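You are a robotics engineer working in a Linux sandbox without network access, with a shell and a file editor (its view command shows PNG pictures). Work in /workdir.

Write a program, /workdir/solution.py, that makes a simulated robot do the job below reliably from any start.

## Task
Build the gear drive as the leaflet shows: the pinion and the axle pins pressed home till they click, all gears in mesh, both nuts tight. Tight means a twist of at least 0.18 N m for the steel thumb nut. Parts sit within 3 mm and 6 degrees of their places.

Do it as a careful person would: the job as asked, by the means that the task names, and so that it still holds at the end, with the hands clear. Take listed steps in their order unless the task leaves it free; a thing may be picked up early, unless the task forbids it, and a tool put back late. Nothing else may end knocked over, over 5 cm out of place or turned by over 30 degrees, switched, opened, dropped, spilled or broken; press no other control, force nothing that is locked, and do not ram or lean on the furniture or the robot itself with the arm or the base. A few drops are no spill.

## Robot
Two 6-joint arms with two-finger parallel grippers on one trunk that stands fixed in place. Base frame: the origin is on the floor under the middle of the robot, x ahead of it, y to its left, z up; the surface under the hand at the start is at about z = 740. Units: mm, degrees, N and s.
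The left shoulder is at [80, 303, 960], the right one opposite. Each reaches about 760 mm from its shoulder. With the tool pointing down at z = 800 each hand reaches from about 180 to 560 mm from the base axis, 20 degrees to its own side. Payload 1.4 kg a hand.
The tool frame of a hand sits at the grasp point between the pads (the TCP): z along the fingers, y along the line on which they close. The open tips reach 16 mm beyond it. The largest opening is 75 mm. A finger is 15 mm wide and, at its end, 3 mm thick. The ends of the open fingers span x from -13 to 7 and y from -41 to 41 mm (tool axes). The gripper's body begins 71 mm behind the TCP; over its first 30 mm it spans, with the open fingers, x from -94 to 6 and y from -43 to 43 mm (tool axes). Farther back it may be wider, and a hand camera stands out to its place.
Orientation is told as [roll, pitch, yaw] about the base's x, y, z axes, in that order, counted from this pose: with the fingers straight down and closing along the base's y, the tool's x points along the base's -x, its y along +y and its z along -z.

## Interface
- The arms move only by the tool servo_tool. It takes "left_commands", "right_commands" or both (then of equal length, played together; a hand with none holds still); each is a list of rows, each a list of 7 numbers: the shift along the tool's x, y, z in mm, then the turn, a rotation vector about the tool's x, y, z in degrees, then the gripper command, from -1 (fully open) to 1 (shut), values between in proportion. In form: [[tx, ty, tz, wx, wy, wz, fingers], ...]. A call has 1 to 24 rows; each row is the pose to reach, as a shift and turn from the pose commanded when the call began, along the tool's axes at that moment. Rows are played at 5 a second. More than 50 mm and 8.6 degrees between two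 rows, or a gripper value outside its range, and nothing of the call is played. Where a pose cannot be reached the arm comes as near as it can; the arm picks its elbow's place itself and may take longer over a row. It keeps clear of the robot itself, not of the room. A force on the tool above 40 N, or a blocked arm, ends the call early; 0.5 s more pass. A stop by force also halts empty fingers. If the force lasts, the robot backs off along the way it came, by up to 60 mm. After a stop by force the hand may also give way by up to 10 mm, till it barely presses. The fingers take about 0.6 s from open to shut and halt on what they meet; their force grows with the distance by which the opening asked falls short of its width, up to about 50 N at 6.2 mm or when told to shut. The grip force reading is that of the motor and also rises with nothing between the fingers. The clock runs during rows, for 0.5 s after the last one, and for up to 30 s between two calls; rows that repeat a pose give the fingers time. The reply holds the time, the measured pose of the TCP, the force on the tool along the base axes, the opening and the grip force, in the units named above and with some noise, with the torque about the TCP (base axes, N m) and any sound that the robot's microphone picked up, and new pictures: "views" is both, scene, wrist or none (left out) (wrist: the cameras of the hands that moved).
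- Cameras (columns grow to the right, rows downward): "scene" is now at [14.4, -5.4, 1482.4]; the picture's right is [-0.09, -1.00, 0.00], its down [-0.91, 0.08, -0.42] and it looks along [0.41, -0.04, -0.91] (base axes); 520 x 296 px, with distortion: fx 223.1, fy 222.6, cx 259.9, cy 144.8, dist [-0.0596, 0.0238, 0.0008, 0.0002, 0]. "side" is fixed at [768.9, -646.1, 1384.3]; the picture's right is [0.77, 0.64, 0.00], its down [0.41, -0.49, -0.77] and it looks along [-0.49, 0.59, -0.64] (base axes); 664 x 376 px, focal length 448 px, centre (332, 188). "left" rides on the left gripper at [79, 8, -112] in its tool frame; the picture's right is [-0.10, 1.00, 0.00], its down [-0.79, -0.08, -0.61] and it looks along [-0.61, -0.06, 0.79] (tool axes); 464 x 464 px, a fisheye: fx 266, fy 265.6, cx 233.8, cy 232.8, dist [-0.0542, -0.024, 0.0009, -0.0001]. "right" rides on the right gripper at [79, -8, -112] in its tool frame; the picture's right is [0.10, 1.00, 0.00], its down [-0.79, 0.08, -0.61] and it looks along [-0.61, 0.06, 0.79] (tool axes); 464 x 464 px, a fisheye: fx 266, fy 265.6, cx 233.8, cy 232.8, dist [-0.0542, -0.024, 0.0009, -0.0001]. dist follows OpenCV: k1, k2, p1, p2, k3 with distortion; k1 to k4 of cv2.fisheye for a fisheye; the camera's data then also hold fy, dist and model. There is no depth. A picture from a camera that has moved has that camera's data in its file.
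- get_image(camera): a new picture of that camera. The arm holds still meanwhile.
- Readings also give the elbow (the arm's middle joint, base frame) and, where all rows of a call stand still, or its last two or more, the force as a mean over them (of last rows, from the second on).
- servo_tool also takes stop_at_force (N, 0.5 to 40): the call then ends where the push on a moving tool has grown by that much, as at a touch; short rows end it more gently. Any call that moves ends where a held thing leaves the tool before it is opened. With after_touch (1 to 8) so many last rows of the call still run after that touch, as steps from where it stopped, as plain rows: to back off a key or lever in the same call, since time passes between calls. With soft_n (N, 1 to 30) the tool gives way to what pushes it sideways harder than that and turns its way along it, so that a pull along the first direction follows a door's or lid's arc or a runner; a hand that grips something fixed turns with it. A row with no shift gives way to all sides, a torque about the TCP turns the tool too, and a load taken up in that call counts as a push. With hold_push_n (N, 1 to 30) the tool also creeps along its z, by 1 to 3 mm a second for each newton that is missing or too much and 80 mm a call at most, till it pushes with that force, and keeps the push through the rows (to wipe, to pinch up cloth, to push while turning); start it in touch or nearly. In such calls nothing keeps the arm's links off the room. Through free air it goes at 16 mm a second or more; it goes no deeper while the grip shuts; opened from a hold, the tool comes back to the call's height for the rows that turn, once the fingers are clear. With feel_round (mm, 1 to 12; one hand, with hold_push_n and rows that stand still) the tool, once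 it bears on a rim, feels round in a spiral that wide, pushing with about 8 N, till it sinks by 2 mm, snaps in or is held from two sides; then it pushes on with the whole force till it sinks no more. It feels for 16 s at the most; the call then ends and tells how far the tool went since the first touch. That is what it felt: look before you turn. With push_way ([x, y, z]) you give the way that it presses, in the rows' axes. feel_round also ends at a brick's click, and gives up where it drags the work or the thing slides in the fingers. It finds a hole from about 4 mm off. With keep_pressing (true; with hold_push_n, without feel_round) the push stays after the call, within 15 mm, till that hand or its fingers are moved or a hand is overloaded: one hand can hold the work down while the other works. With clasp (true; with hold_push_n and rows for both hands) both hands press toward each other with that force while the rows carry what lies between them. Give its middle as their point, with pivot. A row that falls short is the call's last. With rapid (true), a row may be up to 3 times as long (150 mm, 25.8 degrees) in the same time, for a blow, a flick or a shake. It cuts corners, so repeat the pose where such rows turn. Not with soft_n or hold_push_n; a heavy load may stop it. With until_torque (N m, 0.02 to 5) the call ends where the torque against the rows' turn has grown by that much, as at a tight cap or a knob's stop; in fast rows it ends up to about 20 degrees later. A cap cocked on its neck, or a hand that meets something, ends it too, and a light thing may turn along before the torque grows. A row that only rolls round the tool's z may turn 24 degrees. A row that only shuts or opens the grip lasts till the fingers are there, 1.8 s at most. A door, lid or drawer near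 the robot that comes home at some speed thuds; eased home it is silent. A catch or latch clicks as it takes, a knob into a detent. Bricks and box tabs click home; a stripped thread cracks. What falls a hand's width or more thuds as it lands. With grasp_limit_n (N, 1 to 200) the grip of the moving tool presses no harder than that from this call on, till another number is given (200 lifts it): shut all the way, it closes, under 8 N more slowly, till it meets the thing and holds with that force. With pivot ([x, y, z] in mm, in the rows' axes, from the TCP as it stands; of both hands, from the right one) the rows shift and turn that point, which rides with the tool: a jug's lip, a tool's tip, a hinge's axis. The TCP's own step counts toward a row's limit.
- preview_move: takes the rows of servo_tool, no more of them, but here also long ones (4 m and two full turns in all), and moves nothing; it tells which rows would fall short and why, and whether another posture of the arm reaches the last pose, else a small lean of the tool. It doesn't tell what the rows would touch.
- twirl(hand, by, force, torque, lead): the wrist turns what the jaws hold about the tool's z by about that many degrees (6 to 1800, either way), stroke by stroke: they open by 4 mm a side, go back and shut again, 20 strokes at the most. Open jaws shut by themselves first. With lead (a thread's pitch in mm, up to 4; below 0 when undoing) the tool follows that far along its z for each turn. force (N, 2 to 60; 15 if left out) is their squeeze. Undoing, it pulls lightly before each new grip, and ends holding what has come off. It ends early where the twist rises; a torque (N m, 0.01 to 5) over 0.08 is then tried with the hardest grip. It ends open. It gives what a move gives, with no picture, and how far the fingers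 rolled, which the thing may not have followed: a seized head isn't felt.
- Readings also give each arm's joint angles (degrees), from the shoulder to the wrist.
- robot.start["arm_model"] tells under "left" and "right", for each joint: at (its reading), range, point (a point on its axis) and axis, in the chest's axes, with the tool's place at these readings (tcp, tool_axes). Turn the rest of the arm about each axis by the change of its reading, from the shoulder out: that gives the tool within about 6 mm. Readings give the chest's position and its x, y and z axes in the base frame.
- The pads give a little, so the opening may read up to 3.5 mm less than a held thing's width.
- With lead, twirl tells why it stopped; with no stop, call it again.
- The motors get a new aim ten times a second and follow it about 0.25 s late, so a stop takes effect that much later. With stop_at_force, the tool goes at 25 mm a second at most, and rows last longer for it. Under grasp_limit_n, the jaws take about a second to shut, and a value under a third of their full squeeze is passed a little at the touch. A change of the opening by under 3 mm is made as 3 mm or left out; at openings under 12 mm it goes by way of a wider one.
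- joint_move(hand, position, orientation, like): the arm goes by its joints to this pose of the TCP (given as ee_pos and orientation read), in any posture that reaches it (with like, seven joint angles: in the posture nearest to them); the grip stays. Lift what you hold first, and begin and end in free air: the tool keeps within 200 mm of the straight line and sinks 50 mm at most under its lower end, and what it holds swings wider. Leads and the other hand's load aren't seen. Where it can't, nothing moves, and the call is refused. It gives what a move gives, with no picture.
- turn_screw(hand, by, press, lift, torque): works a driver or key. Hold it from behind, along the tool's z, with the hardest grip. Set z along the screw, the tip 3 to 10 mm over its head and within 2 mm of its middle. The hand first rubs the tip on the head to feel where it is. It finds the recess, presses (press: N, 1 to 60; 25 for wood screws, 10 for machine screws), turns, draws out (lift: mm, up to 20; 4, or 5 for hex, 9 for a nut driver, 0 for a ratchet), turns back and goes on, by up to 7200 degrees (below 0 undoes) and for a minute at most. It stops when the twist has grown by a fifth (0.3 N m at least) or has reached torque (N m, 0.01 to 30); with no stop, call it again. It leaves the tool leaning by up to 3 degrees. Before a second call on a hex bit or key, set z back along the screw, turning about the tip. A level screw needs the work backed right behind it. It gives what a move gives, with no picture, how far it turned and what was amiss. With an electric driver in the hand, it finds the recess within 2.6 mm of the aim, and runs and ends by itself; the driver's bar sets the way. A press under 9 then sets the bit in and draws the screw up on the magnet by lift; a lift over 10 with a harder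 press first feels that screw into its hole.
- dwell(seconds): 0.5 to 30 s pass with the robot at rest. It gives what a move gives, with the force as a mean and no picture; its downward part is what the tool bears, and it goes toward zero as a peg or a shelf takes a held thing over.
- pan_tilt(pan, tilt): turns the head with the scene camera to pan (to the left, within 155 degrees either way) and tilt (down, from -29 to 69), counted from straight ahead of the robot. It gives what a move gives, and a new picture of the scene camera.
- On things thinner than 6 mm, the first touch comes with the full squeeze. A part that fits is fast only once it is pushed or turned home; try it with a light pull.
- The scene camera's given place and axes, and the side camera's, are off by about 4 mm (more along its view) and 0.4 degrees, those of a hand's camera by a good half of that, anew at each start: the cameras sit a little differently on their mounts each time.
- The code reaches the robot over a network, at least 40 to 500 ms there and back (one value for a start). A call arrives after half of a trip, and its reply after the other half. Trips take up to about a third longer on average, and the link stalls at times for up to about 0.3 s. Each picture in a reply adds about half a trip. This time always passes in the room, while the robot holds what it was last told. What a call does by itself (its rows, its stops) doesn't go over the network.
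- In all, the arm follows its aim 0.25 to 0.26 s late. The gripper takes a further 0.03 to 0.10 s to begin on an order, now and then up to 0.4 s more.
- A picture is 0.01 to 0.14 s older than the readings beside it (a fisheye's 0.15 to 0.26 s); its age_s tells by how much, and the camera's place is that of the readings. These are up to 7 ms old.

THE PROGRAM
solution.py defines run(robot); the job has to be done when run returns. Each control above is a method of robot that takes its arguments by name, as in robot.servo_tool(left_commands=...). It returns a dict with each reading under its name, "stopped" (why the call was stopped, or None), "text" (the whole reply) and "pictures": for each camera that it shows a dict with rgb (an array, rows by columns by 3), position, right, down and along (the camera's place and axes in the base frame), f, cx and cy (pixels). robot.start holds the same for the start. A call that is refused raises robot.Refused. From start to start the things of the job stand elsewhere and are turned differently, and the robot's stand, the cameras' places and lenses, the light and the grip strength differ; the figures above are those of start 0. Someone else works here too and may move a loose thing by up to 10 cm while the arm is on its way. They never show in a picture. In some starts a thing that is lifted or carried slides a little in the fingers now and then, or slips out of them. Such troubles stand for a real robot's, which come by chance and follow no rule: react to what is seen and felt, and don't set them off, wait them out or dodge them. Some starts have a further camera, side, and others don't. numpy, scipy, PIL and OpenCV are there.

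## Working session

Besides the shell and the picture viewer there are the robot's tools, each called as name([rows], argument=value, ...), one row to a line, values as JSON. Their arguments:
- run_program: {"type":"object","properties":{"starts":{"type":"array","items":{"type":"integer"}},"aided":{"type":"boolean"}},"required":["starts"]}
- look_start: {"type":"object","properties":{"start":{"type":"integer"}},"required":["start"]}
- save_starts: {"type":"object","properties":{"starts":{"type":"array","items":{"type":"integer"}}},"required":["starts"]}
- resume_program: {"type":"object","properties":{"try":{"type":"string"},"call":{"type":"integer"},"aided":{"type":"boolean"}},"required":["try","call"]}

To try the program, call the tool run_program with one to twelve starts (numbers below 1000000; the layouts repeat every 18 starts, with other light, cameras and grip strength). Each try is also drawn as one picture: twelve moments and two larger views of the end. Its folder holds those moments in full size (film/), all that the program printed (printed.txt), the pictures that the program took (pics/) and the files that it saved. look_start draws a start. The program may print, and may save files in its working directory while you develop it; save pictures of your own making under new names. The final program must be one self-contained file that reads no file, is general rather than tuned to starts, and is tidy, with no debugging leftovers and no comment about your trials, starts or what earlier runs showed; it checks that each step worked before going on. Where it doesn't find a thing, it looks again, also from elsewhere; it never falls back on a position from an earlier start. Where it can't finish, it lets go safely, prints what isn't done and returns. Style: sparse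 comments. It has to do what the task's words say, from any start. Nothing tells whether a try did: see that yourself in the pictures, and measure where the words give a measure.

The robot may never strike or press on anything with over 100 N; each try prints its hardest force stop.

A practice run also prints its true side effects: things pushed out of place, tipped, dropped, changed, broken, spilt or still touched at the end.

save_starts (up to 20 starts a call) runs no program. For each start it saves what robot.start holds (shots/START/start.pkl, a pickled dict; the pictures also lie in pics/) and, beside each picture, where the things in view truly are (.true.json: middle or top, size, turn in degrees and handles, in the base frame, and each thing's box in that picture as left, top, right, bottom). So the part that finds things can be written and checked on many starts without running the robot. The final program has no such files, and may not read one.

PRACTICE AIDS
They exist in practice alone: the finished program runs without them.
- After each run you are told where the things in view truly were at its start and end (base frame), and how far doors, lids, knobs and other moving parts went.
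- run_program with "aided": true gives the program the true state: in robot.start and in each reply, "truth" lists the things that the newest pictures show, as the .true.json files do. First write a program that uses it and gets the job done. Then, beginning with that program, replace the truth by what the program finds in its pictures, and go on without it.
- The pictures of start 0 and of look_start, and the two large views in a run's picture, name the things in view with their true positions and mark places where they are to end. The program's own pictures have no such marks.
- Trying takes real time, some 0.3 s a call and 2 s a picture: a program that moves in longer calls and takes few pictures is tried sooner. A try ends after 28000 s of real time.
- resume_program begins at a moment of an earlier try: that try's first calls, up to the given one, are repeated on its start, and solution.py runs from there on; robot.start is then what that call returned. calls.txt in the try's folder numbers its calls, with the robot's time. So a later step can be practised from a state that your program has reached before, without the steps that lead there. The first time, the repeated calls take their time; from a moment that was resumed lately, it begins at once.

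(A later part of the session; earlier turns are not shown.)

```bash
cd /workdir && ls && wc -l src/* && cat dev/build.sh && ls runs | tail -20 && df -h . | tail -1
```

```text
dev
pics
runs
shots
solution.py
src
src_031
src_036
src_037
start0
v
   125 src/a_geometry.py
    80 src/b_edges.py
   210 src/c_view.py
   252 src/d_shapes.py
   129 src/e_chain.py
   202 src/f_arm.py
    56 src/g_room.py
   216 src/h_find.py
   241 src/i_bench.py
   493 src/j_work.py
   300 src/k_job.py
    17 src/l_run.py
  2321 total
#!/bin/bash
cd /workdir; cat src/[a-z]_*.py > solution.py; for f in "$@"; do cat dev/$f.py >> solution.py; done; python3 -c "import ast;ast.parse(open('solution.py').read())"
035_start22
035_start24
035_start25
035_start33
036_start25
037_start26
037_start27
037_start30
037_start34
037_start35
037_start39
037_start46
037_start51
038_start27
039_start1
039_start11
039_start26
039_start35
039_start39
039_start6
/dev/vda        252G  9.6G   72G  12% /
```

```bash
cd /workdir && cat src/j_work.py
```

```text
# ---------------------------------------------------------------- handling parts

TILTS = np.array([-35, -25, -16, -8, 0, 8, 16, 25, 33, 40, 47, 54])
SLIDES = np.outer(np.arange(-10.5, 5, 1.5), UP)
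SPOTS = [(90, -110), (300, -100), (300, 110), (90, 130)]


@dataclass
class Seat:
    """Where a part belongs. Its foot meets its mate at the height mouth, and is in once it is depth below it.

    pitch is the turn after which the part fits again, 0 for any turn.
    """
    pose: np.ndarray
    mouth: float
    pitch: float = 0
    depth: float = 4
    clicks: bool = False

    @property
    def lift(self):
        return self.mouth - self.pose[2, 3]


@dataclass
class Grasp:
    cost: float
    arm: Arm = None
    thing: Thing = None
    grip: Grip = None
    yaw: float = 0
    tilt: float = 0

    @property
    def pose(self):
        thing = self.thing
        start = thing.pose if thing.shape.keyed or thing.astray else frame(thing.pose[:3, 3])
        return start @ self.grip.hand(self.yaw, self.tilt)


@dataclass(eq=False)
class Held:
    """A part in the fingers, with its pose in the hand's frame now and as it was taken, or as it was last felt."""
    shape: Shape
    grip: Grip
    pose: np.ndarray
    taken: np.ndarray
    felt: bool = False


def overlap(hand, shape, pose):
    """How far the fingertips reach below the top of a part."""
    return moved(pose, surface(shape.cylinders))[:, 2].max() - moved(hand, [(-7, 0, 16), (7, 0, 16)])[:, 2].min()


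class Worker(Bench):
    """Finds, takes and sets parts."""

    def look(self, arm):
        view = arm.view()
        self.sight_plate(arm, view)
        return view

    def look_at(self, spot, arm=None, height=200, scatter=0, unlike=(), tilt=0):
        """A picture of this spot from above, far from those in unlike; None where the arm cannot take one."""
        arm = arm or self.arms[int(moved(inverse(self.arms[0].chain.stand), (*spot[:2], 0))[1] < 0)]
        for _ in range(3):
            joints, options = self.viewpoints(arm, [spot], (-30, -20, -10, 0, 10, 20, 30, 40), height)
            if not len(joints):
                break
            costs = abs(joints[:, 5]) / 3 + abs(options[:, 2] - tilt) + self.random.uniform(0, scatter, len(joints))
            if unlike:
                eyes = moved(arm.chain.pose(joints), arm.mount[None, :3, 3])
                costs -= norm(eyes - [view.pose[:3, 3] for view in unlike]).min(1)
            with suppress(Trouble):
                self.use(arm)
                self.travel(arm, joints[costs.argmin()], hold=3, opening=75)
                return self.look(arm)
        return None

    def survey(self, arm, scatter=0):
        """Pictures of this arm's half of the mat."""
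        spots = np.array(SPOTS) * (-1 if arm.side == 'left' else 1, 1) + self.random.uniform(-scatter, scatter, (4, 2))
        return [view for spot in spots if (view := self.look_at(spot, arm, 200 - scatter, scatter))]

    def prepare(self):
        self.find_stand()
        views = []
        for arm in self.arms:
            self.calibrate(arm)
            views += self.survey(arm)
        for arm in self.arms:
            arm.chain.base = twist(sum(other.chain.errors[:6] for other in self.arms) / 3) @ arm.chain.stand
        self.update(views, strict=False)
        for score, pose in candidates(STAND, views):
            if score > 0.4 and self.vacant(pose[:3, 3]):
                self.things.append(Thing(STAND, pose, True))
        self.things += [Thing(RESTS, bar.pose, True) for bar in self.loose(BAR) if bar.shape is BAR]

    def all_found(self, shape):
        return len(self.loose(shape)) >= self.wanted[shape.name]

    def hunt(self, shape, views):
        """Searches for a part that has fallen over or onto something: by its colour, then by its outline from near."""
        def clues(views):
            solids = [(thing.pose, thing.shape.cylinders) for thing in known] + [(np.eye(4), Plate.fittings)]
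            return [evidence(view, shape, solids) for view in views]

        def guess(views, clues, place):
            score, pose = fit_blob(shape, views, clues, place)
            if score and shape is PIN and upturned_pin(views, pose) > 0:
                pose = pose @ PIN.flip
            inside = score and shape is PIN and min(thing.gap(middle(pose)) for thing in known) < 0
            return (0 if inside else score), pose

        def middle(pose):
            return moved(pose, surface(shape.cylinders)).mean(0)

        known = [thing for thing in [self.plate] + self.things if not thing.lost]
        far, best = clues(views), (0.3 if shape is PIN else 0.36, None)
        guesses = [guess(views, far, place) for place in blobs(views, far)[:6]]
        for score, pose in sorted(guesses, key=lambda pair: -pair[0])[:3]:
            trace('blob', score, pose is not None and pose[:3, 3])
            if score < max(0.15, best[0] - 0.2):
                break
            place, near = middle(pose), []
            for _ in range(4):
                if view := self.look_at(place, None, 110 + place[2], 20, near):
                    near.append(view)
                    self.update([view], 260)
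                if self.all_found(shape):
                    return
            best = max(best, guess(near, clues(near), place), key=lambda pair: pair[0])
            trace('stray', best[0], best[1] is not None and (best[1][:3, 3], best[1][:3, 2]))
        if best[1] is not None:
            self.register(Thing(shape, best[1], astray=True))

    def check_holders(self):
        """A pin that slips as it is lifted drops back into its holder, where it takes several pictures to tell."""
        holders, views = [thing for thing in self.things if thing.shape is HOLDER], []
        for _ in range(4):
            views += filter(None, [self.look_at(holders[-1].pose[:2, 3], None, 150, 20, views)])
        for holder in holders:
            shares = [self.confirm([view], Thing(PIN, holder.pose)) for view in views]
            trace('holder', holder.pose[:2, 3], shares)
            if self.lost(PIN) and np.median([0.4] + [share for share in shares if share is not None]) > 0.42:
                self.things.remove(holder)
                self.register(Thing(STOOD_PIN, holder.pose))

    def seek(self, shape):
        """The loose things of a kind. Looks for those that are gone, first where they were."""
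        if shape is PIN and any(thing.shape is PIN for thing in self.lost(PIN)):
            self.check_holders()
        views = []
        for thing in self.lost(shape):
            for scatter in (0, 50, 50):
                spot = thing.pose[:2, 3] + self.random.uniform(-scatter, scatter, 2)
                if not self.all_found(shape) and (view := self.look_at(spot, None, 180, scatter)):
                    views.append(view)
                    self.update(views[-3:], 400)
        for scatter in (0, 40, 60):
            for arm in self.arms:
                if not self.all_found(shape) and (seen := self.survey(arm, scatter)):
                    views += seen
                    self.update(seen, strict=not scatter)
            if views and not self.all_found(shape):
                self.hunt(shape, views[-14:])
            if self.loose(shape):
                return self.loose(shape)
        raise Trouble(f'no {shape.name} is to be seen')

    def check_nuts(self, nuts):
        """From straight above a nut looks the same either way up, so each is looked at aslant."""
        for nut in nuts:
            if not nut.astray and (view := self.look_at(nut.pose[:2, 3], None, 80, tilt=30)):
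                self.update([view], 260)
        return not any(nut.lost or nut not in self.things for nut in nuts)

    def sight_held(self, arm, view, start, spread, scan=()):
        """Where the picture shows the part to be in the hand, in whose shade a pale part may look dark."""
        def model(eye, coarse):
            edges = shape.edges(eye, coarse)
            edges[:, 9:] *= coarse or shape.step != LIGHT
            return edges

        shape, hand, view = arm.held.shape, inverse(start), copy(view)
        pivot = frame(moved(hand, PAD)[2] * UP, hand_yaw(hand) * UP)
        view.held, view.opening = [], view.opening + 1.4
        pose, found = measure(view, shape, model, inverse(arm.mount) @ start, spread, pivot, scan=scan)
        return arm.mount @ pose, found

    def holds(self, arm):
        return arm.opening > 0.7 * arm.held.grip.width - 1

    def check_hold(self, arm):
        """Looks at the plate and at the part in the fingers, which may have slid."""
        held = arm.held
        if not self.holds(arm):
            raise Trouble(f'the {held.shape.name} has slipped out of the fingers')
        view = self.look(arm)
        pose, found = self.sight_held(arm, view, held.taken, (0.5, 0.4, 1.2, 0.3, 0.6, 1.5))
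        if found.share > 0.35:
            held.pose = pose
        if not (held.felt or held.shape is PIN):
            slid, other = self.sight_held(arm, view, held.taken, (1.2, 0.5, 5, 0.4, 3, 2), SLIDES)
            far = norm(other.values[:3]) > 2 or abs(other.values[4]) > 2
            if far and other.score > 1.3 * found.score + 2 and other.share > SURE:
                trace('slid', untwist(inverse(held.taken) @ slid), found.score, other.score, other.share)
                held.pose = held.taken = slid

    def effort(self, arm, poses, lift, opening, without=()):
        """How awkward it is to work in each pose and to rise from it; infinite where it cannot be done."""
        joints, good = arm.chain.reach(poses)
        costs = np.full(len(poses), np.inf)
        if good.any():
            poses, joints, points = poses[good], joints[good], hand_points(round(opening))
            higher, solved = arm.chain.solve(raised(poses, lift), joints)
            gaps = self.gap(arm, poses, opening, without)
            wrist = moved(arm.chain.stand, arm.chain.links(joints)[1][:, 3:])[..., 2].min(1)
            possible = (solved & arm.chain.roomy(higher) & (gaps > 1.8) & (wrist > 85)
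                        & (moved(poses, points)[..., 2].min(1) > 2))
            strain = np.maximum(0, 65 - higher[:, 2]) / 2 + np.maximum(0, abs(higher[:, 5]) - 60) / 5
            to_plinth = box_gap(moved(arm.chain.read(joints), points), *PLINTH).min(1)
            sight = moved(inverse(arm.chain.base) @ poses, [PAD, arm.mount[:3, 3]]).swapaxes(0, 1)
            risk = (np.interp(to_plinth, (-20, 0, 7, 16), (400, 150, 30, 0)) + 30 * behind_plinth(*sight)
                    + 25 * arm.misgiving(poses))
            costs[good] = np.where(possible, strain + risk + 60 / np.maximum(gaps, 1), np.inf)
        return costs

    def plan(self, thing, seat=None):
        """The best grasp of a thing with which it also goes to its seat, if one is given."""
        best = Grasp(np.inf)
        for arm in self.arms:
            for grip in thing.shape.grips:
                if grip.cost >= best.cost or grip.ahead and seat is not None:
                    continue
                hands = grip.hand(*grid(grip.yaws, TILTS).T)
                opening = grip.width + grip.spare
                start = thing.pose if thing.shape.keyed else frame(thing.pose[:3, 3])
                costs = self.effort(arm, start @ hands, max(25, thing.shape.height - grip.floor + 12), opening, [thing])
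                costs = costs.reshape(-1, len(TILTS)) + np.maximum(TILTS, -TILTS / 2) + grip.cost
                if seat is not None and costs.min() < np.inf:
                    put = self.effort(arm, seat.pose @ hands, seat.lift + 16, opening, [thing])
                    put = put.reshape(-1, len(TILTS)) + 2 * np.maximum(TILTS - 25, 0)
                    put += 100 * (abs(TILTS) > thing.shape.steepest)
                    costs += put if thing.shape.keyed else put.min(0)
                i, j = np.unravel_index(costs.argmin(), costs.shape)
                if costs[i, j] < best.cost:
                    best = Grasp(costs[i, j], arm, thing, grip, grip.yaws[i], TILTS[j])
        return best

    def plan_rescue(self, thing):
        """The best grasp round the widest part of a thing that is astray or hemmed in, to right it the most."""
        shape = thing.shape
        _, y, radius, foot, top = np.transpose(shape.cylinders)
        width = 2 * max(abs(y) + radius)
        level = np.maximum((foot + top) / 2 + 2, top - (14 if shape.slender else 6))[radius.argmax()]
        yaws, tilts = grid(shape.grips[0].yaws, np.arange(-180, 180, 4)).T
        slants = (thing.pose @ hand_pose((0, 0, 0), yaws, tilts))[:, 2]
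        level_jaws = (abs(slants[:, 1]) < 0.4) & (slants[:, 2] < -0.55)
        yaws, tilts, slants = yaws[level_jaws], tilts[level_jaws], slants[level_jaws]
        left = abs(tilts - np.clip(tilts, *shape.set_tilts))
        left = 45 * (left > 0) if shape.slender else left
        best, low = Grasp(np.inf), max(0, 9.3 - moved(thing.pose, level * UP)[2])
        for beyond, spare in product((0, -5, 5), (16, 6)):
            for arm, lift in product(self.arms, (0, 3, 6)):
                grip = Pinch(width, 0, min(spare, 75 - width), beyond=beyond,
                             middle=level * UP + (low + lift) * thing.pose[2, :3])
                costs = self.effort(arm, thing.pose @ grip.hand(yaws, tilts), 25, width + grip.spare, [thing])
                costs += 4 * left + 3 * lift + 150 * abs(slants[:, 1]) + 30 * abs(slants[:, 0])
                if costs.min(initial=np.inf) < best.cost:
                    best = Grasp(costs.min(), arm, thing, grip, yaws[costs.argmin()], tilts[costs.argmin()])
            if best.arm:
                break
        return best

    def straddle(self, arm, pose, over, low):
        """Gets the open fingers evenly round a part, at most low below pose; after a miss it aims off by as much."""
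        offset = np.zeros(3)
        for attempt in range(6):
            if attempt:
                hover = frame(offset) @ self.above(arm, pose, over)
                arm.glide(hover, 4, hold=0)
                arm.settle(hover, 1.5)
            for _ in range(2):
                arm.glide(frame(offset) @ pose, 2.5)
                miss = arm.miss(pose)
                if miss[2] > -1.2:
                    break
            trace('grip', attempt, miss, arm.force)
            if miss[2] < -4:
                break
            if norm(miss[:2]) < 2.3 + attempt / 5 and -2.5 < miss[2] < low + attempt / 8:
                return
            offset = np.clip(offset + miss * (0.5, 0.5, 0.9), (-2.5, -2.5, -1), (2.5, 2.5, 4))
        raise Trouble('the fingers do not get down round a part')

    def pick(self, grasp):
        """Closes the fingers on a thing, after a look from high above it and one from close by."""
        def hover():
            return self.above(arm, grasp.pose, over)

        arm, thing, grip = grasp.arm, grasp.thing, grasp.grip
        shape, opening = thing.shape, grip.width + grip.spare
        over = overlap(grasp.pose, shape, thing.pose) + 6
        self.use(arm)
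        way_down = self.way_up(arm, arm.chain.reach(hover())[0], 80)[::-1]
        self.travel(arm, way_down[0], hold=3, opening=opening, grasp_limit_n=200)
        for near in (False, True):
            before = grasp.pose
            if near:
                arm.follow(way_down[1:] or way_down, hold=0)
                arm.settle(hover(), 1.5)
            self.update([self.look(arm)], 200 if near else 280)
            if thing.lost or thing not in self.things or norm(untwist(inverse(before) @ grasp.pose)) > 15:
                raise Trouble(f'the {shape.name} is not where it was')
            if self.gap(arm, grasp.pose, opening, [thing])[0] < 0.5:
                raise Trouble(f'something is in the way of the {shape.name}')
        if norm(arm.miss(hover())[:2]) > 1.5:
            arm.settle(hover(), 1.2)
        thing.lost = not thing.fixed
        if shape is STOOD_PIN:
            thing.shape = PIN
            self.things.append(Thing(HOLDER, thing.pose, True))
        self.straddle(arm, grasp.pose, over, 1.3 if 5 < grip.floor < 20 else 3.5)
        arm.rest(opening=0, hold=3)
        if not -4.5 - 3 * thing.astray < arm.opening - grip.width < 1.5 + 3 * thing.astray:
            self.let_go(arm, opening, over + 10)
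            raise Trouble(f'the fingers did not close on the {shape.name}')
        view = self.look(arm)
        pose = inverse(arm.pose) @ thing.pose
        pose[1, 3] -= moved(pose, moved(inverse(pose), PAD)[2] * UP + (grip.ahead, 0, 0))[1]
        arm.held = Held(shape, grip, pose, pose)
        pose, found = self.sight_held(arm, view, pose, (1.5, 0.5, 0.5, 0.4, 0.3, 3))
        if found.share > 0.35 and not thing.astray:
            arm.held.pose = arm.held.taken = pose
        self.things.remove(thing)
        self.wanted[shape.name] -= not thing.fixed
        arm.held.shape = thing.shape

    def let_go(self, arm, opening, rise):
        arm.rest(hold=1)
        arm.rest(opening=opening, hold=3)
        arm.held = None
        with suppress(Trouble):
            arm.glide(self.above(arm, arm.pose, rise), 6)

    def release(self, arm):
        held = arm.held
        self.let_go(arm, held.grip.width + held.grip.spare, overlap(arm.pose, held.shape, self.foot(arm)) + 14)

    def foot(self, arm):
        return arm.pose @ arm.held.pose

    def height(self, arm):
        return moved(self.foot(arm), arm.held.shape.feet)[:, 2].max()

    def hand_at(self, arm, seat, yaw):
        """The hand's pose that has the held part on its seat, looking as near toward yaw as that allows."""
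        turn = wrapped(yaw - hand_yaw(seat.pose @ inverse(arm.held.pose)))
        if seat.pitch:
            turn = np.round(turn / seat.pitch) * seat.pitch
        return seat.pose @ spin(turn) @ inverse(arm.held.pose)

    def bring(self, arm, seat):
        """Carries the held part to over its seat; gives the hand's yaw there."""
        grip = arm.held.grip
        hands = self.hand_at(arm, seat, np.arange(0, 360, 5))
        costs = self.effort(arm, raised(hands, 2.5), seat.lift + 12, grip.width + grip.spare)
        if costs.min() == np.inf:
            raise Trouble(f'the {arm.held.shape.name} cannot be brought to its place as it is held')
        hand = hands[np.argmin(costs + abs(wrapped(hand_yaw(hands) - 90)) / 30)]
        self.travel(arm, arm.chain.reach(raised(hand, seat.lift + 15))[0], settle=True)
        return hand_yaw(hand)

    def free_poses(self, arm, stance, centre):
        """Poses on the mat near centre in which the held part can be put down, with what each costs."""
        held = arm.held
        radius = max(np.hypot(x, y) + r for x, y, r, _, _ in held.shape.cylinders)
        spots = grid(np.arange(-350, 351, 35), np.arange(-165, 166, 33), [4])
        room = np.minimum.reduce([room_gap(spots + height * UP, arm.chain.base) for height in (0, 45)]
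                                 + [thing.gap(spots) for thing in self.things])
        spots = spots[room > min(radius, 45) + 18 + lean(stance) / 6] * (1, 1, 0)
        spots = spots[np.argsort(norm(spots - centre))[:40]]
        poses = frame(spots[:, None], np.outer(np.arange(0, 360, 30), UP)) @ stance
        hands = poses.reshape(-1, 4, 4) @ inverse(held.pose)
        costs = self.effort(arm, raised(hands, 4), 16, held.grip.width + 16)
        good = costs < np.inf
        costs[good] += np.where(self.gap(arm, hands[good], 0, load=held) > 8, 0, np.inf)
        costs = costs.reshape(poses.shape[:2]) + (norm(spots - centre) / 12 + 60 * (abs(spots[:, 1]) > 150))[:, None]
        if lean(stance) > 80:
            costs += 40 * (1 + poses[..., 1, 2])
        elif not held.shape.keyed:
            costs[costs > costs.min(1, keepdims=True)] = np.inf
        return sorted(zip(costs[costs < np.inf], poses[costs < np.inf]), key=lambda pair: pair[0])

    def stances(self, arm):
        """Poses of the held part over a spot of the mat: as upright as the hand allows, then less so.

        An upturned part is turned till it will settle on its foot, for which the hand has to stay higher.
        A slender one is laid down instead.
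        """
        held = arm.held
        tilt = np.degrees(np.arctan2(-held.pose[0, 2], -held.pose[2, 2]))
        tips = [tilt - np.clip(tilt, *np.multiply(held.shape.set_tilts, share)) for share in (1, 0.8, 0.5)]
        if held.shape.slender:
            tips = [0] * (abs(tips[0]) < 3) + [90 * np.sign(tilt)] + tips
        else:
            tips = [np.clip(tips[0], -most, most) for most in (62, 68)] + tips
        for tip in dict.fromkeys(tips if isinstance(held.grip, Pinch) else [0] + tips):
            stance = frame(turn=tip * held.pose[1, :3])
            hand = moved(stance @ inverse(held.pose), hand_points(round(held.grip.width + 16)))
            yield raised(stance, -min(moved(stance, surface(held.shape.cylinders))[:, 2].min(), hand[:, 2].min() - 1))

    def set_down(self, arm, seat=None):
        """Stands the held part on a free spot of the mat, if possible one from which it gets to its seat."""
        held, pinched = arm.held, isinstance(arm.held.grip, Pinch)
        shape = LYING_BAR if held.shape is BAR else held.shape
        centre = np.r_[(self.foot(arm) if seat is None else seat.pose)[0, 3], -60, 0]
        choices = next(filter(None, (self.free_poses(arm, stance, centre) for stance in self.stances(arm))), None)
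        if not choices:
            raise Trouble(f'there is no room to put the {shape.name} down')
        pose, tip = choices[0][1], lean(choices[0][1])
        if tip > 80 or seat is not None and not pinched:
            plan = self.plan_rescue if tip > 80 else partial(self.plan, seat=seat)
            pose = min(choices[:14], key=lambda pair: pair[0] + min(plan(Thing(shape, pair[1], astray=tip > 80)).cost, 500))[1]
        self.travel(arm, arm.chain.reach(raised(pose @ inverse(held.pose), 16))[0], settle=True)
        goal = pose @ inverse(held.pose)
        if not pinched:
            self.check_hold(arm)
            goal = self.hand_at(arm, Seat(pose, 0), hand_yaw(goal))
        trace('set down', tip, pose[:3, 3], lean(goal @ FINGERS_DOWN))
        arm.settle(raised(goal, 6), 2)
        arm.glide(raised(goal, -3), 1.5)
        thing = Thing(shape, frame((*self.foot(arm)[:2, 3], 0), heading(self.foot(arm)) * UP), lost=pinched or tip > 5)
        held.grip = replace(held.grip, spare=16)
        self.release(arm)
        self.things.append(thing)
        self.wanted[shape.name] += 1
        self.update([self.look(arm)], 200)

    def fetch(self, shape, seat):
        """Takes a part so that it can go to its seat, by way of another spot if need be; gives the arm."""
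        dearest = np.inf if shape is PIN else 110
        for _ in range(6):
            things = self.seek(shape)
            if shape is NUT and not self.check_nuts(things):
                continue
            if strays := [thing for thing in things if thing.astray]:
                things, grasp, direct = strays, self.plan_rescue(strays[0]), False
            else:
                grasp = min((self.plan(thing, seat) for thing in things), key=lambda grasp: grasp.cost)
                direct, dearest = grasp.cost < dearest, np.inf
                if not direct:
                    grasp = min((self.plan(thing) for thing in things), key=lambda grasp: grasp.cost)
                if grasp.arm is None and shape is not PIN:
                    things[0].astray = True
                    grasp = self.plan_rescue(things[0])
            trace('plan', direct, grasp.cost, grasp.arm and grasp.arm.side, grasp.yaw, grasp.tilt)
            if grasp.cost == np.inf:
                for thing in things:
                    thing.lost = True
                break
            self.pick(grasp)
            grasp.arm.glide(self.above(grasp.arm, grasp.arm.pose, 22), 4)
            if direct:
                return grasp.arm
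            self.set_down(grasp.arm, seat)
        raise Trouble(f'there is no way to take the {shape.name} to its place')

    def lose(self, shape, pose):
        """Notes that a part has to be looked for again, first round this pose."""
        self.things.append(Thing(shape, frame((*pose[:2, 3], 0)), lost=True))
        self.wanted[shape.name] += 1

    def recover(self):
        """Gets the hands empty and clear."""
        for arm in self.arms:
            for _ in range(4):
                with suppress(Trouble):
                    if arm.held and self.holds(arm):
                        self.set_down(arm)
                    elif arm.held:
                        self.lose(arm.held.shape, self.foot(arm))
                        arm.held = None
                    if arm.grip == 1:
                        arm.rest(opening=arm.opening + 10, hold=3)
                    self.park(arm)
                    break
            if arm.held:
                raise Trouble(f'the {arm.held.shape.name} cannot be put down')
```

```bash
cd /workdir && cat src/k_job.py src/l_run.py; cat dev/x15.py dev/x6.py dev/wrap.py
```

```text
# ---------------------------------------------------------------- the job

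BAR_TOP = DECK + SLEEVE.height + BAR.height
PRESSES = (10, 15, 20, 25, 30)
SEARCH = [(0, 0), (0, 0), (1.2, 0), (-1.2, 0), (0, 0), (2.4, 0), (-2.4, 0), (0, 1), (0, -1), (3.6, 0), (-3.6, 0),
          (1.4, 1), (-1.4, -1), (1.4, -1), (-1.4, 1), (4.8, 0), (-4.8, 0)]
SNUG, TIGHT = 0.1, 0.31
STRIDE = 360 / 52
MOTOR_SEAT = Seat(frame((RING, 0, DECK)), RING_TOP, 360)


def askew(thing):
    return thing.shape.keyed and abs(heading(thing.pose)) > 2.5


class Builder(Worker):
    """The steps of the leaflet."""

    @property
    def clicked(self):
        """Whether there has been a click since the last part was fetched."""
        return any('snap' in arm.heard for arm in self.arms)

    def push_home(self, arm, seat):
        """Lowers the held part and presses it till it clicks or is down; tells whether it is safe to let go."""
        def over():
            trace('home', self.foot(arm)[:3, 3] - seat.pose[:3, 3], lean(self.foot(arm)), arm.force, arm.heard)
            return self.height(arm) - seat.pose[2, 3]

        shape, goal = arm.held.shape, self.hand_at(arm, seat, hand_yaw(arm.pose))
        with suppress(Trouble):
            arm.glide(goal, 4)
            if seat.clicks:
                for force in PRESSES:
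                    if not self.clicked:
                        arm.press(goal, force)
            elif over() > 1.2:
                for turn in (0, 4, -4, 8, -8, 0) if shape.teeth else (0, 1.5, -1.5, 0):
                    arm.press(seat.pose @ spin(turn / len(shape.feet)) @ inverse(seat.pose) @ goal, 4)
                    if over() < 3:
                        break
        return over() < max(2.5, seat.lift - 11) or self.clicked

    def feel_height(self, arm, seat):
        """Corrects the part's pose in the hand while it stands on the mouth.

        The more aslant it is seen, the more a wrong height has also put it off sideways.
        """
        held, above = arm.held, self.height(arm) - seat.mouth
        if abs(above) > 1.8 and len(held.shape.feet) == 1:
            reach = 1 + lean(FINGERS_DOWN @ held.pose) / 5
            scan = np.outer(np.linspace(-reach, reach, 2 * int(reach) + 1), (1, 0, 0))
            lower = held.pose @ frame(-above * UP)
            held.pose = held.taken = self.sight_held(arm, arm.view(), lower, (reach, 0.4, 0.4, 0.3, 0.6, 1.5), scan)[0]
            held.felt = True
            trace('felt', above, untwist(inverse(lower) @ held.pose))

    def insert(self, arm, seat):
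        """Brings the held part past the mouth, trying spots round the likeliest one, and pushes it down."""
        yaw = self.bring(arm, seat)
        self.check_hold(arm)
        arm.settle(raised(self.hand_at(arm, seat, yaw), seat.lift + 6), 1.2)
        self.check_hold(arm)
        for attempt, aside in enumerate(SEARCH):
            goal = frame(moved(spin(yaw), (*aside, 0))) @ self.hand_at(arm, seat, yaw)
            if attempt or norm(arm.miss(goal)[:2]) > 0.6:
                arm.settle(raised(goal, seat.lift + 6), 0.65)
            for depth in (10, 14):
                arm.glide(raised(goal, seat.lift - depth), 1.4)
                if not 1 < seat.mouth - self.height(arm) < seat.depth:
                    break
            self.check_hold(arm)
            trace('insert', attempt, self.foot(arm)[:2, 3] - seat.pose[:2, 3], self.height(arm) - seat.mouth, lean(self.foot(arm)), arm.force)
            beside = norm(self.foot(arm)[:2, 3] - seat.pose[:2, 3]) > 6
            if self.clicked or self.height(arm) < seat.mouth - seat.depth and not beside:
                if self.push_home(arm, seat):
                    return
                arm.rest()
            if not beside:
                self.feel_height(arm, seat)
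            arm.glide(raised(arm.pose, max(9, seat.mouth + 7 - self.height(arm))), 3, hold=0)
        raise Trouble(f'the {arm.held.shape.name} does not go in')

    def inspect(self, shape, seat, view=None, heights=(0,)):
        """The part as pictures show it on its mate, or None. The first picture is searched at these heights."""
        for scatter in (None, 0, 60):
            if scatter is not None:
                view, heights = self.look_at(seat.pose[:2, 3], None, 150, scatter), np.arange(0, seat.lift + 1, 5)
            if view:
                guesses = [Thing(shape, raised(seat.pose, height), True) for height in heights]
                pose, found = max((self.sight(view, guess, (0.8, 0.8, 2.5, 0.3, 0.3, 3)) for guess in guesses),
                                  key=lambda pair: pair[1].share)
                trace('inspect', pose[:3, 3] - seat.pose[:3, 3], heading(pose), found.share)
                if found.share > SURE:
                    return Thing(shape, frame(pose[:3, 3], heading(pose) * UP), True)
        return None

    def thread(self, shape, seat, thing):
        """Gets the part down on its mate, taking hold of it again if it is there as thing; gives the arm."""
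        if thing is None:
            for arm in self.arms:
                arm.heard = ''
            arm = self.fetch(shape, seat)
            self.insert(arm, seat)
            return arm
        grasp = self.plan(thing, seat)
        if grasp.arm is None:
            raise Trouble(f'the {shape.name} cannot be gripped where it is')
        self.pick(grasp)
        self.push_home(grasp.arm, seat)
        return grasp.arm

    def fallen_on(self, shape, seat):
        """The part, if it has slipped out of the fingers onto its mate."""
        for lost in self.things:
            if lost.lost and norm(lost.pose[:2, 3] - seat.pose[:2, 3]) < 12 and (thing := self.inspect(shape, seat)):
                self.things[self.things.index(lost)] = thing
                self.wanted[shape.name] -= 1
                return thing
        return None

    def leave(self, arm, seat):
        """Lets go of the part on its mate; gives it as a thing, as it is seen or else as it was felt.

        What neither shows nor has clicked as it should is lost.
        """
        shape, height = arm.held.shape, max(0, self.height(arm) - seat.pose[2, 3])
        felt = Thing(shape, frame(seat.pose[:3, 3] + height * UP, heading(self.foot(arm)) * UP), True)
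        self.release(arm)
        thing = self.inspect(shape, seat, self.look(arm), {0, height} if height > 3 else (0,))
        if thing is None and seat.clicks and not self.clicked:
            return self.lose(shape, seat.pose)
        thing = thing or felt
        if height < 1.5 and thing.pose[2, 3] < seat.pose[2, 3] + 4:
            thing.pose[2, 3] = seat.pose[2, 3]
        self.things.append(thing)
        return thing

    def place(self, shape, seat, thing=None):
        """Puts a part on its seat and makes sure that it is home; gives it as a thing."""
        presses = 0
        for _ in range(14):
            try:
                arm = self.thread(shape, seat, thing)
            except Trouble as trouble:
                trace('TROUBLE', trouble)
                why = trouble
                for arm in self.arms:
                    arm.mishaps.append(arm.pose)
                self.recover()
                if thing in self.things:
                    self.things.remove(thing)
                    self.lose(shape, seat.pose)
                thing = self.fallen_on(shape, seat)
            else:
                presses += 1
                thing, why = self.leave(arm, seat), Trouble(f'the {shape.name} does not go home')
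            down = thing and thing.pose[2, 3] < seat.pose[2, 3] + 2.2 and (presses > 2 or not askew(thing))
            if thing and (self.clicked if seat.clicks else down):
                thing.pose[2, 3] = seat.pose[2, 3]
                return thing
        raise why

    def sweep(self, nut):
        """The arm, tilt and yaws of the widest easy stroke round a nut."""
        grip, yaws = NUT.grips[0], np.arange(0, 360, STRIDE)
        best = (-np.inf, None, 0, None)
        for arm in self.arms:
            for tilt in TILTS[1:9]:
                hands = frame(nut.pose[:3, 3]) @ grip.hand(yaws, np.full(len(yaws), tilt))
                costs = self.effort(arm, hands, 16, grip.width + 12, [nut])
                for count in range(5, 24, 3):
                    means = np.mean([np.roll(costs, k) for k in range(count)], 0)
                    score = 30 * np.log(count) - means.min() - abs(tilt)
                    if score > best[0]:
                        best = (score, arm, tilt, yaws[means.argmin()] - STRIDE * np.arange(count))
        if best[1] is None:
            raise Trouble('no hand can turn the nut')
        return best[1:]

    def wind(self, arm, nut, idle):
        """Turns the gripped nut on by small steps while it resists; gives the most twist that the arm felt."""
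        centre, start, most = frame(nut.pose[:3, 3]), arm.pose, -np.inf
        for step in range(1, 13):
            arm.follow([arm.joints_for(centre @ spin(-3.5 * step) @ inverse(centre) @ start)], hold=3)
            torque = arm.torque[2] + np.cross(arm.pose[:3, 3] - nut.pose[:3, 3], arm.force)[2] / 1000
            trace('wind', step, torque, idle, (arm.aim - arm.motors)[5], arm.force, arm.opening)
            most = max(most, torque)
            if not SNUG < most - idle < TIGHT:
                break
        return most

    def run_down(self, nut):
        """Turns a nut stroke by stroke with a light grip till it resists, then tightens it with the full grip."""
        def check_grip():
            if abs(arm.opening - grip.width + 1) > 3:
                raise Trouble('the fingers are not round the nut')

        arm, tilt, yaws = self.sweep(nut)
        grip, idle, resisted = NUT.grips[0], [0.05], False
        trace('sweep', arm.side, tilt, yaws[0], yaws[-1])
        hands, opening = grip.hand(yaws, np.full(len(yaws), tilt)), grip.width + 12
        drops = (yaws[0] - yaws) / 360 * THREAD_PITCH
        self.use(arm)
        start = frame(nut.pose[:3, 3]) @ hands[0]
        self.travel(arm, arm.chain.reach(raised(start, 16))[0], settle=True, opening=opening)
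        for stroke in range(int(11 * THREAD_PITCH / drops[-1])):
            seen, found = self.sight(self.look(arm), nut, (0.5, 0.5, 2, 0.2, 0.2, 1))
            if found.share > SURE:
                nut.pose[2, 3] = np.clip(0.6 * nut.pose[2, 3] + 0.4 * (seen[2, 3] - 0.8), BAR_TOP, THREAD_TOP)
            poses = frame(nut.pose[:3, 3]) @ hands
            miss = arm.miss(poses[0])
            if not (norm(miss[:2]) < 2.5 and -3 < miss[2] < 2):
                self.straddle(arm, poses[0], 14, 2)
            trace('stroke', stroke, nut.pose[2, 3], seen[2, 3], found.share, arm.miss(poses[0]))
            testing = stroke < 3 or resisted or nut.pose[2, 3] < BAR_TOP + 1.5
            arm.rest(opening=0, hold=3, grasp_limit_n=200 if testing else 20)
            check_grip()
            load = self.wind(arm, nut, np.median(idle)) - np.median(idle) if testing else 0
            if load >= TIGHT:
                self.let_go(arm, opening, 25)
                return
            resisted = True
            if load <= SNUG:
                idle += [np.median(idle) + load] if testing else []
                ahead = wrapped(yaws - hand_yaw(arm.pose)) < -2
                with suppress(Trouble):
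                    arm.follow(arm.chain.reach(raised(poses, -1.5 - drops))[0][ahead], hold=1,
                               grasp_limit_n=20, until_torque=0.15)
                    resisted = False
                check_grip()
            done = np.argmin(abs(wrapped(yaws - hand_yaw(arm.pose))))
            trace('turned', yaws[0] - yaws[done], resisted, arm.torque[2], arm.reply['stopped'])
            nut.pose[2, 3] = max(BAR_TOP, nut.pose[2, 3] - drops[done])
            arm.rest(opening=opening, hold=3)
            arm.follow(arm.chain.reach(frame(nut.pose[:3, 3]) @ hands)[0][max(done - 1, 0)::-1])
        raise Trouble('the nut does not get tight')

    def true_motor(self):
        """Turns the motor back if it has been dragged round in its ring; gives that motion."""
        motor = next(thing for thing in self.things if thing.shape is MOTOR and thing.fixed)
        self.things.remove(motor)
        motor = self.inspect(MOTOR, MOTOR_SEAT) or motor
        motor.pose[2, 3] = DECK
        self.things.append(motor)
        turned = self.place(MOTOR, MOTOR_SEAT, motor) if askew(motor) else motor
        return turned.pose @ inverse(motor.pose)

    def fit_motor(self):
        self.driver = self.place(MOTOR, MOTOR_SEAT)

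    def fit_pinion(self):
        shaft = moved(self.driver.pose, (SHAFT, 0, 0))[:2]
        self.driver = self.place(PINION, Seat(frame((*shaft, DECK + 26)), DECK + 35.5, depth=3.5, clicks=True))
        self.driver.pose = self.true_motor() @ self.driver.pose

    def fit_pin(self, k):
        self.place(PIN, Seat(frame((SOCKETS[k], 0, DECK)), SOCKET_TOP, depth=1.8, clicks=True))

    def fit_spacer(self, k):
        self.place(SPACERS[k], Seat(frame((SOCKETS[k], 0, SOCKET_TOP)), DECK + PIN.height))

    def fit_gear(self, k):
        turn = -wrapped(heading(self.driver.pose) - 180, 36) * 10 / 26
        pose = frame((SOCKETS[k], 0, SOCKET_TOP + SPACERS[k].height), turn * UP)
        self.driver = self.place(GEARS[k], Seat(pose, DECK + PIN.height, 360 / 26))
        if GEARS[k] is GEARS[-1]:
            self.true_motor()

    def fit_sleeve(self, k):
        self.place(SLEEVE, Seat(frame((STUDS[k], 0, DECK)), STUD_TOP))

    def fit_bar(self):
        self.place(BAR, Seat(frame((0, 0, BAR_TOP - BAR.height)), STUD_TOP, 360))

    def fit_nut(self, k):
        nut = self.place(NUT, Seat(frame((STUDS[k], 0, THREAD_TOP)), STUD_TOP))
        nut.pose[:2, 3] = STUDS[k], 0
        for attempt in range(5):
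            try:
                self.run_down(nut)
                break
            except Trouble as trouble:
                trace('TROUBLE', trouble)
                if attempt == 4:
                    raise
                self.recover()
        if nut.pose[2, 3] > BAR_TOP + 3:
            raise Trouble('the nut has jammed above the bar')

    def steps(self):
        return ([('the motor', self.fit_motor), ('the pinion', self.fit_pinion)]
                + [(f'axle pin {k + 1}', partial(self.fit_pin, k)) for k in range(3)]
                + [(f'the {SPACERS[k].name}', partial(self.fit_spacer, k)) for k in range(3)]
                + [(f'the {GEARS[k].name}', partial(self.fit_gear, k)) for k in range(3)]
                + [(f'sleeve {k + 1}', partial(self.fit_sleeve, k)) for k in range(2)]
                + [('the bridge bar', self.fit_bar)]
                + [(f'thumb nut {k + 1}', partial(self.fit_nut, k)) for k in range(2)])


def run(robot):
    builder = Builder(robot)
    steps = builder.steps()
    try:
        builder.prepare()
        while steps:
            _, step = steps[0]
            step()
            del steps[0]
    except Exception as trouble:
        print(f'Stopped: {trouble}. Not fitted:', ', '.join(name for name, _ in steps))
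    try:
        builder.recover()
    except Exception as trouble:
        print(f'The hands are not empty: {trouble}.')


def run(robot):
    robot = Spy(robot); b = Builder(robot); name = 'prepare'; rng = np.random.default_rng(int(abs(robot.start['left_ee_pos'][0]) * 10))
    bring = b.bring; todo = set()
    def dropping(arm, seat):
        if arm.held.shape.name in todo:
            todo.discard(arm.held.shape.name); DROP.append(rng.uniform(0.15, 0.7)); DROP_W[0] = arm.held.grip.width
        try: return bring(arm, seat)
        finally: DROP.clear()
    b.bring = dropping
    try:
        b.prepare(); note([(t.shape.name, t.pose[:2, 3].round().tolist()) for t in b.things]); which = rng.integers(2, 5)
        for k, (name, step) in enumerate(b.steps()[:5]):
            note('STEP', name, robot.t, robot.n); save(b, f'state{k}')
            if k == which: todo.add(PIN.name)
            step()
        b.recover()
    except Trouble as e: print(name, e); note(traceback.format_exc())
    finally: dump(b)
def run(robot):
    robot = Spy(robot); b = Builder(robot); name = 'prepare'
    try:
        b.prepare(); note([(t.shape.name, t.pose[:2, 3].round().tolist()) for t in b.things])
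        for k, (name, step) in enumerate(b.steps()):
            note('STEP', name, robot.t, robot.n); save(b, f'state{k}'); step()
        b.recover()
    except Trouble as e: print(name, e); note(traceback.format_exc())
    finally:
        import resource; note('rss', resource.getrusage(resource.RUSAGE_SELF).ru_maxrss // 1024); dump(b)


# ---- dev wrapper
import pickle, time, traceback
np.set_printoptions(suppress=True, precision=2, linewidth=190)
CALLS, VIEWS, FITS, DROP, DROP_W = [], [], [], [], [0]
import builtins
_log = open('log.txt', 'w')
def note(*a): builtins.print(*a, file=_log, flush=True)
def print(*a): note(*a); builtins.print(*a)
class Spy:
    def __init__(s, robot): s.robot = robot; s.start = robot.start; s.Refused = robot.Refused; s.n = 0; s.t = 0
    def __getattr__(s, name):
        if name.startswith('__') or name == 'robot': raise AttributeError(name)
        def f(**kw):
            key = [k for k in kw if k.endswith('_commands')]
            if DROP and name == 'servo_tool' and len(kw[key[0]]) > 8 and kw[key[0]][0][6] == 1:
                rows = np.array(kw[key[0]]); k = int(DROP.pop() * len(rows)); rows = rows[:k + 2]; rows[k:, 6] = 0 if DROP_W[0] < 30 else -1
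                s.robot.servo_tool(**{key[0]: rows.tolist()}); s.n += 1; CALLS.append(CALLS[-1])
                r = dict(s.robot.servo_tool(**{key[0]: [[0] * 6 + [1]] * 4}), stopped='practice drop')
            else: r = getattr(s.robot, name)(**kw)
            s.n += 1; s.t = r.get('time_s', s.t)
            CALLS.append((s.n, name, kw, {k: v for k, v in r.items() if k not in ('pictures', 'text')}))
            for k, v in r.items():
                if k not in s.start and 'mean force' not in k and 'joints allow' not in k and k != 'truth' and 'stops so far' not in k: note(f'   [{s.n}] {k}: {v}')
            return r
        return f
    def __getstate__(s): return {'n': s.n, 't': s.t}
    def __setstate__(s, d): s.__dict__.update(d)
_view = Arm.view
def view_(arm):
    v = _view(arm); v.n = len(VIEWS)
    VIEWS.append(dict(side=arm.side, joints=arm.joints.copy(), aim=arm.aim.copy(), opening=arm.opening, pic=arm.reply['pictures'][arm.side], prior=v.pose.copy(), view=v, call=arm.robot.n, cov=arm.chain.doubt(arm.joints, arm.mount)[1], truth=arm.reply.get('truth')))
    if len(VIEWS) > 3: shrink(VIEWS[-4])
    return v
def shrink(d):
    v = d.pop('view', None)
    if v is None: return
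    d.update(pose=v.pose, mount=v.mount, held=v.held, gain=v.rgb.mean((0, 1)) / d['pic']['rgb'].mean((0, 1)))
    _bin.write(np.ascontiguousarray(d['pic']['rgb'], np.uint8).tobytes()); _bin.flush(); d['pic'] = dict(d['pic'], rgb=None)
_bin = open('views.bin', 'wb')
Arm.view = view_
_fit = fit
def fit(view, model, place, cov, *a, **kw):
    import sys
    f = _fit(view, model, place, cov, *a, **kw); M = place(f.values); who = sys._getframe(1)
    name = getattr(getattr(who.f_locals.get('thing'), 'shape', None), 'name', '')
    FITS.append(dict(n=getattr(view, 'n', -1), who=who.f_code.co_name, name=name, px=np.float16(view.pixels(moved(M, f.edges[:, :3]))), hits=f.hits, M=M, values=f.values, cov=f.cov, prior=cov))
    note(f'     fit v{FITS[-1]["n"]} {who.f_code.co_name} {name} {f.hits.sum()}/{len(f.hits)} {f.values} sd {np.sqrt(np.diag(f.cov))}')
    return f
def dump(bench=None):
    for d in VIEWS: shrink(d)
    arms = {a.side: dict(a.chain.__dict__, mount=a.mount, lags=a.lags) for a in bench.arms} if bench else None
    pickle.dump(dict(calls=CALLS, views=VIEWS, fits=FITS, arms=arms), open('log.pkl', 'wb'))
def trace(*a): note('  ', f"[{len(CALLS)}]", *[np.round(x, 2) if isinstance(x, (float, np.floating)) else x for x in a])
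def save(b, name='state'):
    pickle.dump(dict(n=b.robot.n, things=[((PARTS + [HOLDER, STAND, RESTS]).index(t.shape), t.pose, t.fixed, t.lost, t.astray) for t in b.things], wanted=b.wanted, driver=getattr(b, 'driver', b.plate).pose,
        arms=[dict(chain=a.chain.__dict__, **{k: getattr(a, k) for k in ('mount', 'mount_cov', 'lags', 'aim', 'grip')}) for a in b.arms]), open(name + '.pkl', 'wb'))
def restore(robot, D):
    S = PARTS + [HOLDER, STAND, RESTS]
    robot.start = dict(robot.start, pictures={s: dict(rgb=np.zeros((4, 4, 3)), f=1, cx=0, cy=0, right=(1, 0, 0), down=(0, 1, 0), along=(0, 0, 1), position=(0, 0, 0)) for s in ('left', 'right')})
    b = Builder(robot)
    b.things = [Thing(S[n], *r) for n, *r in D['things']]; b.wanted = D['wanted']; b.driver = Thing(None, D['driver'])
    for a, d in zip(b.arms, D['arms']):
        a.chain.__dict__.update(d.pop('chain')); a.__dict__.update(d); a.take(robot.start, a.aim)
    return b
```

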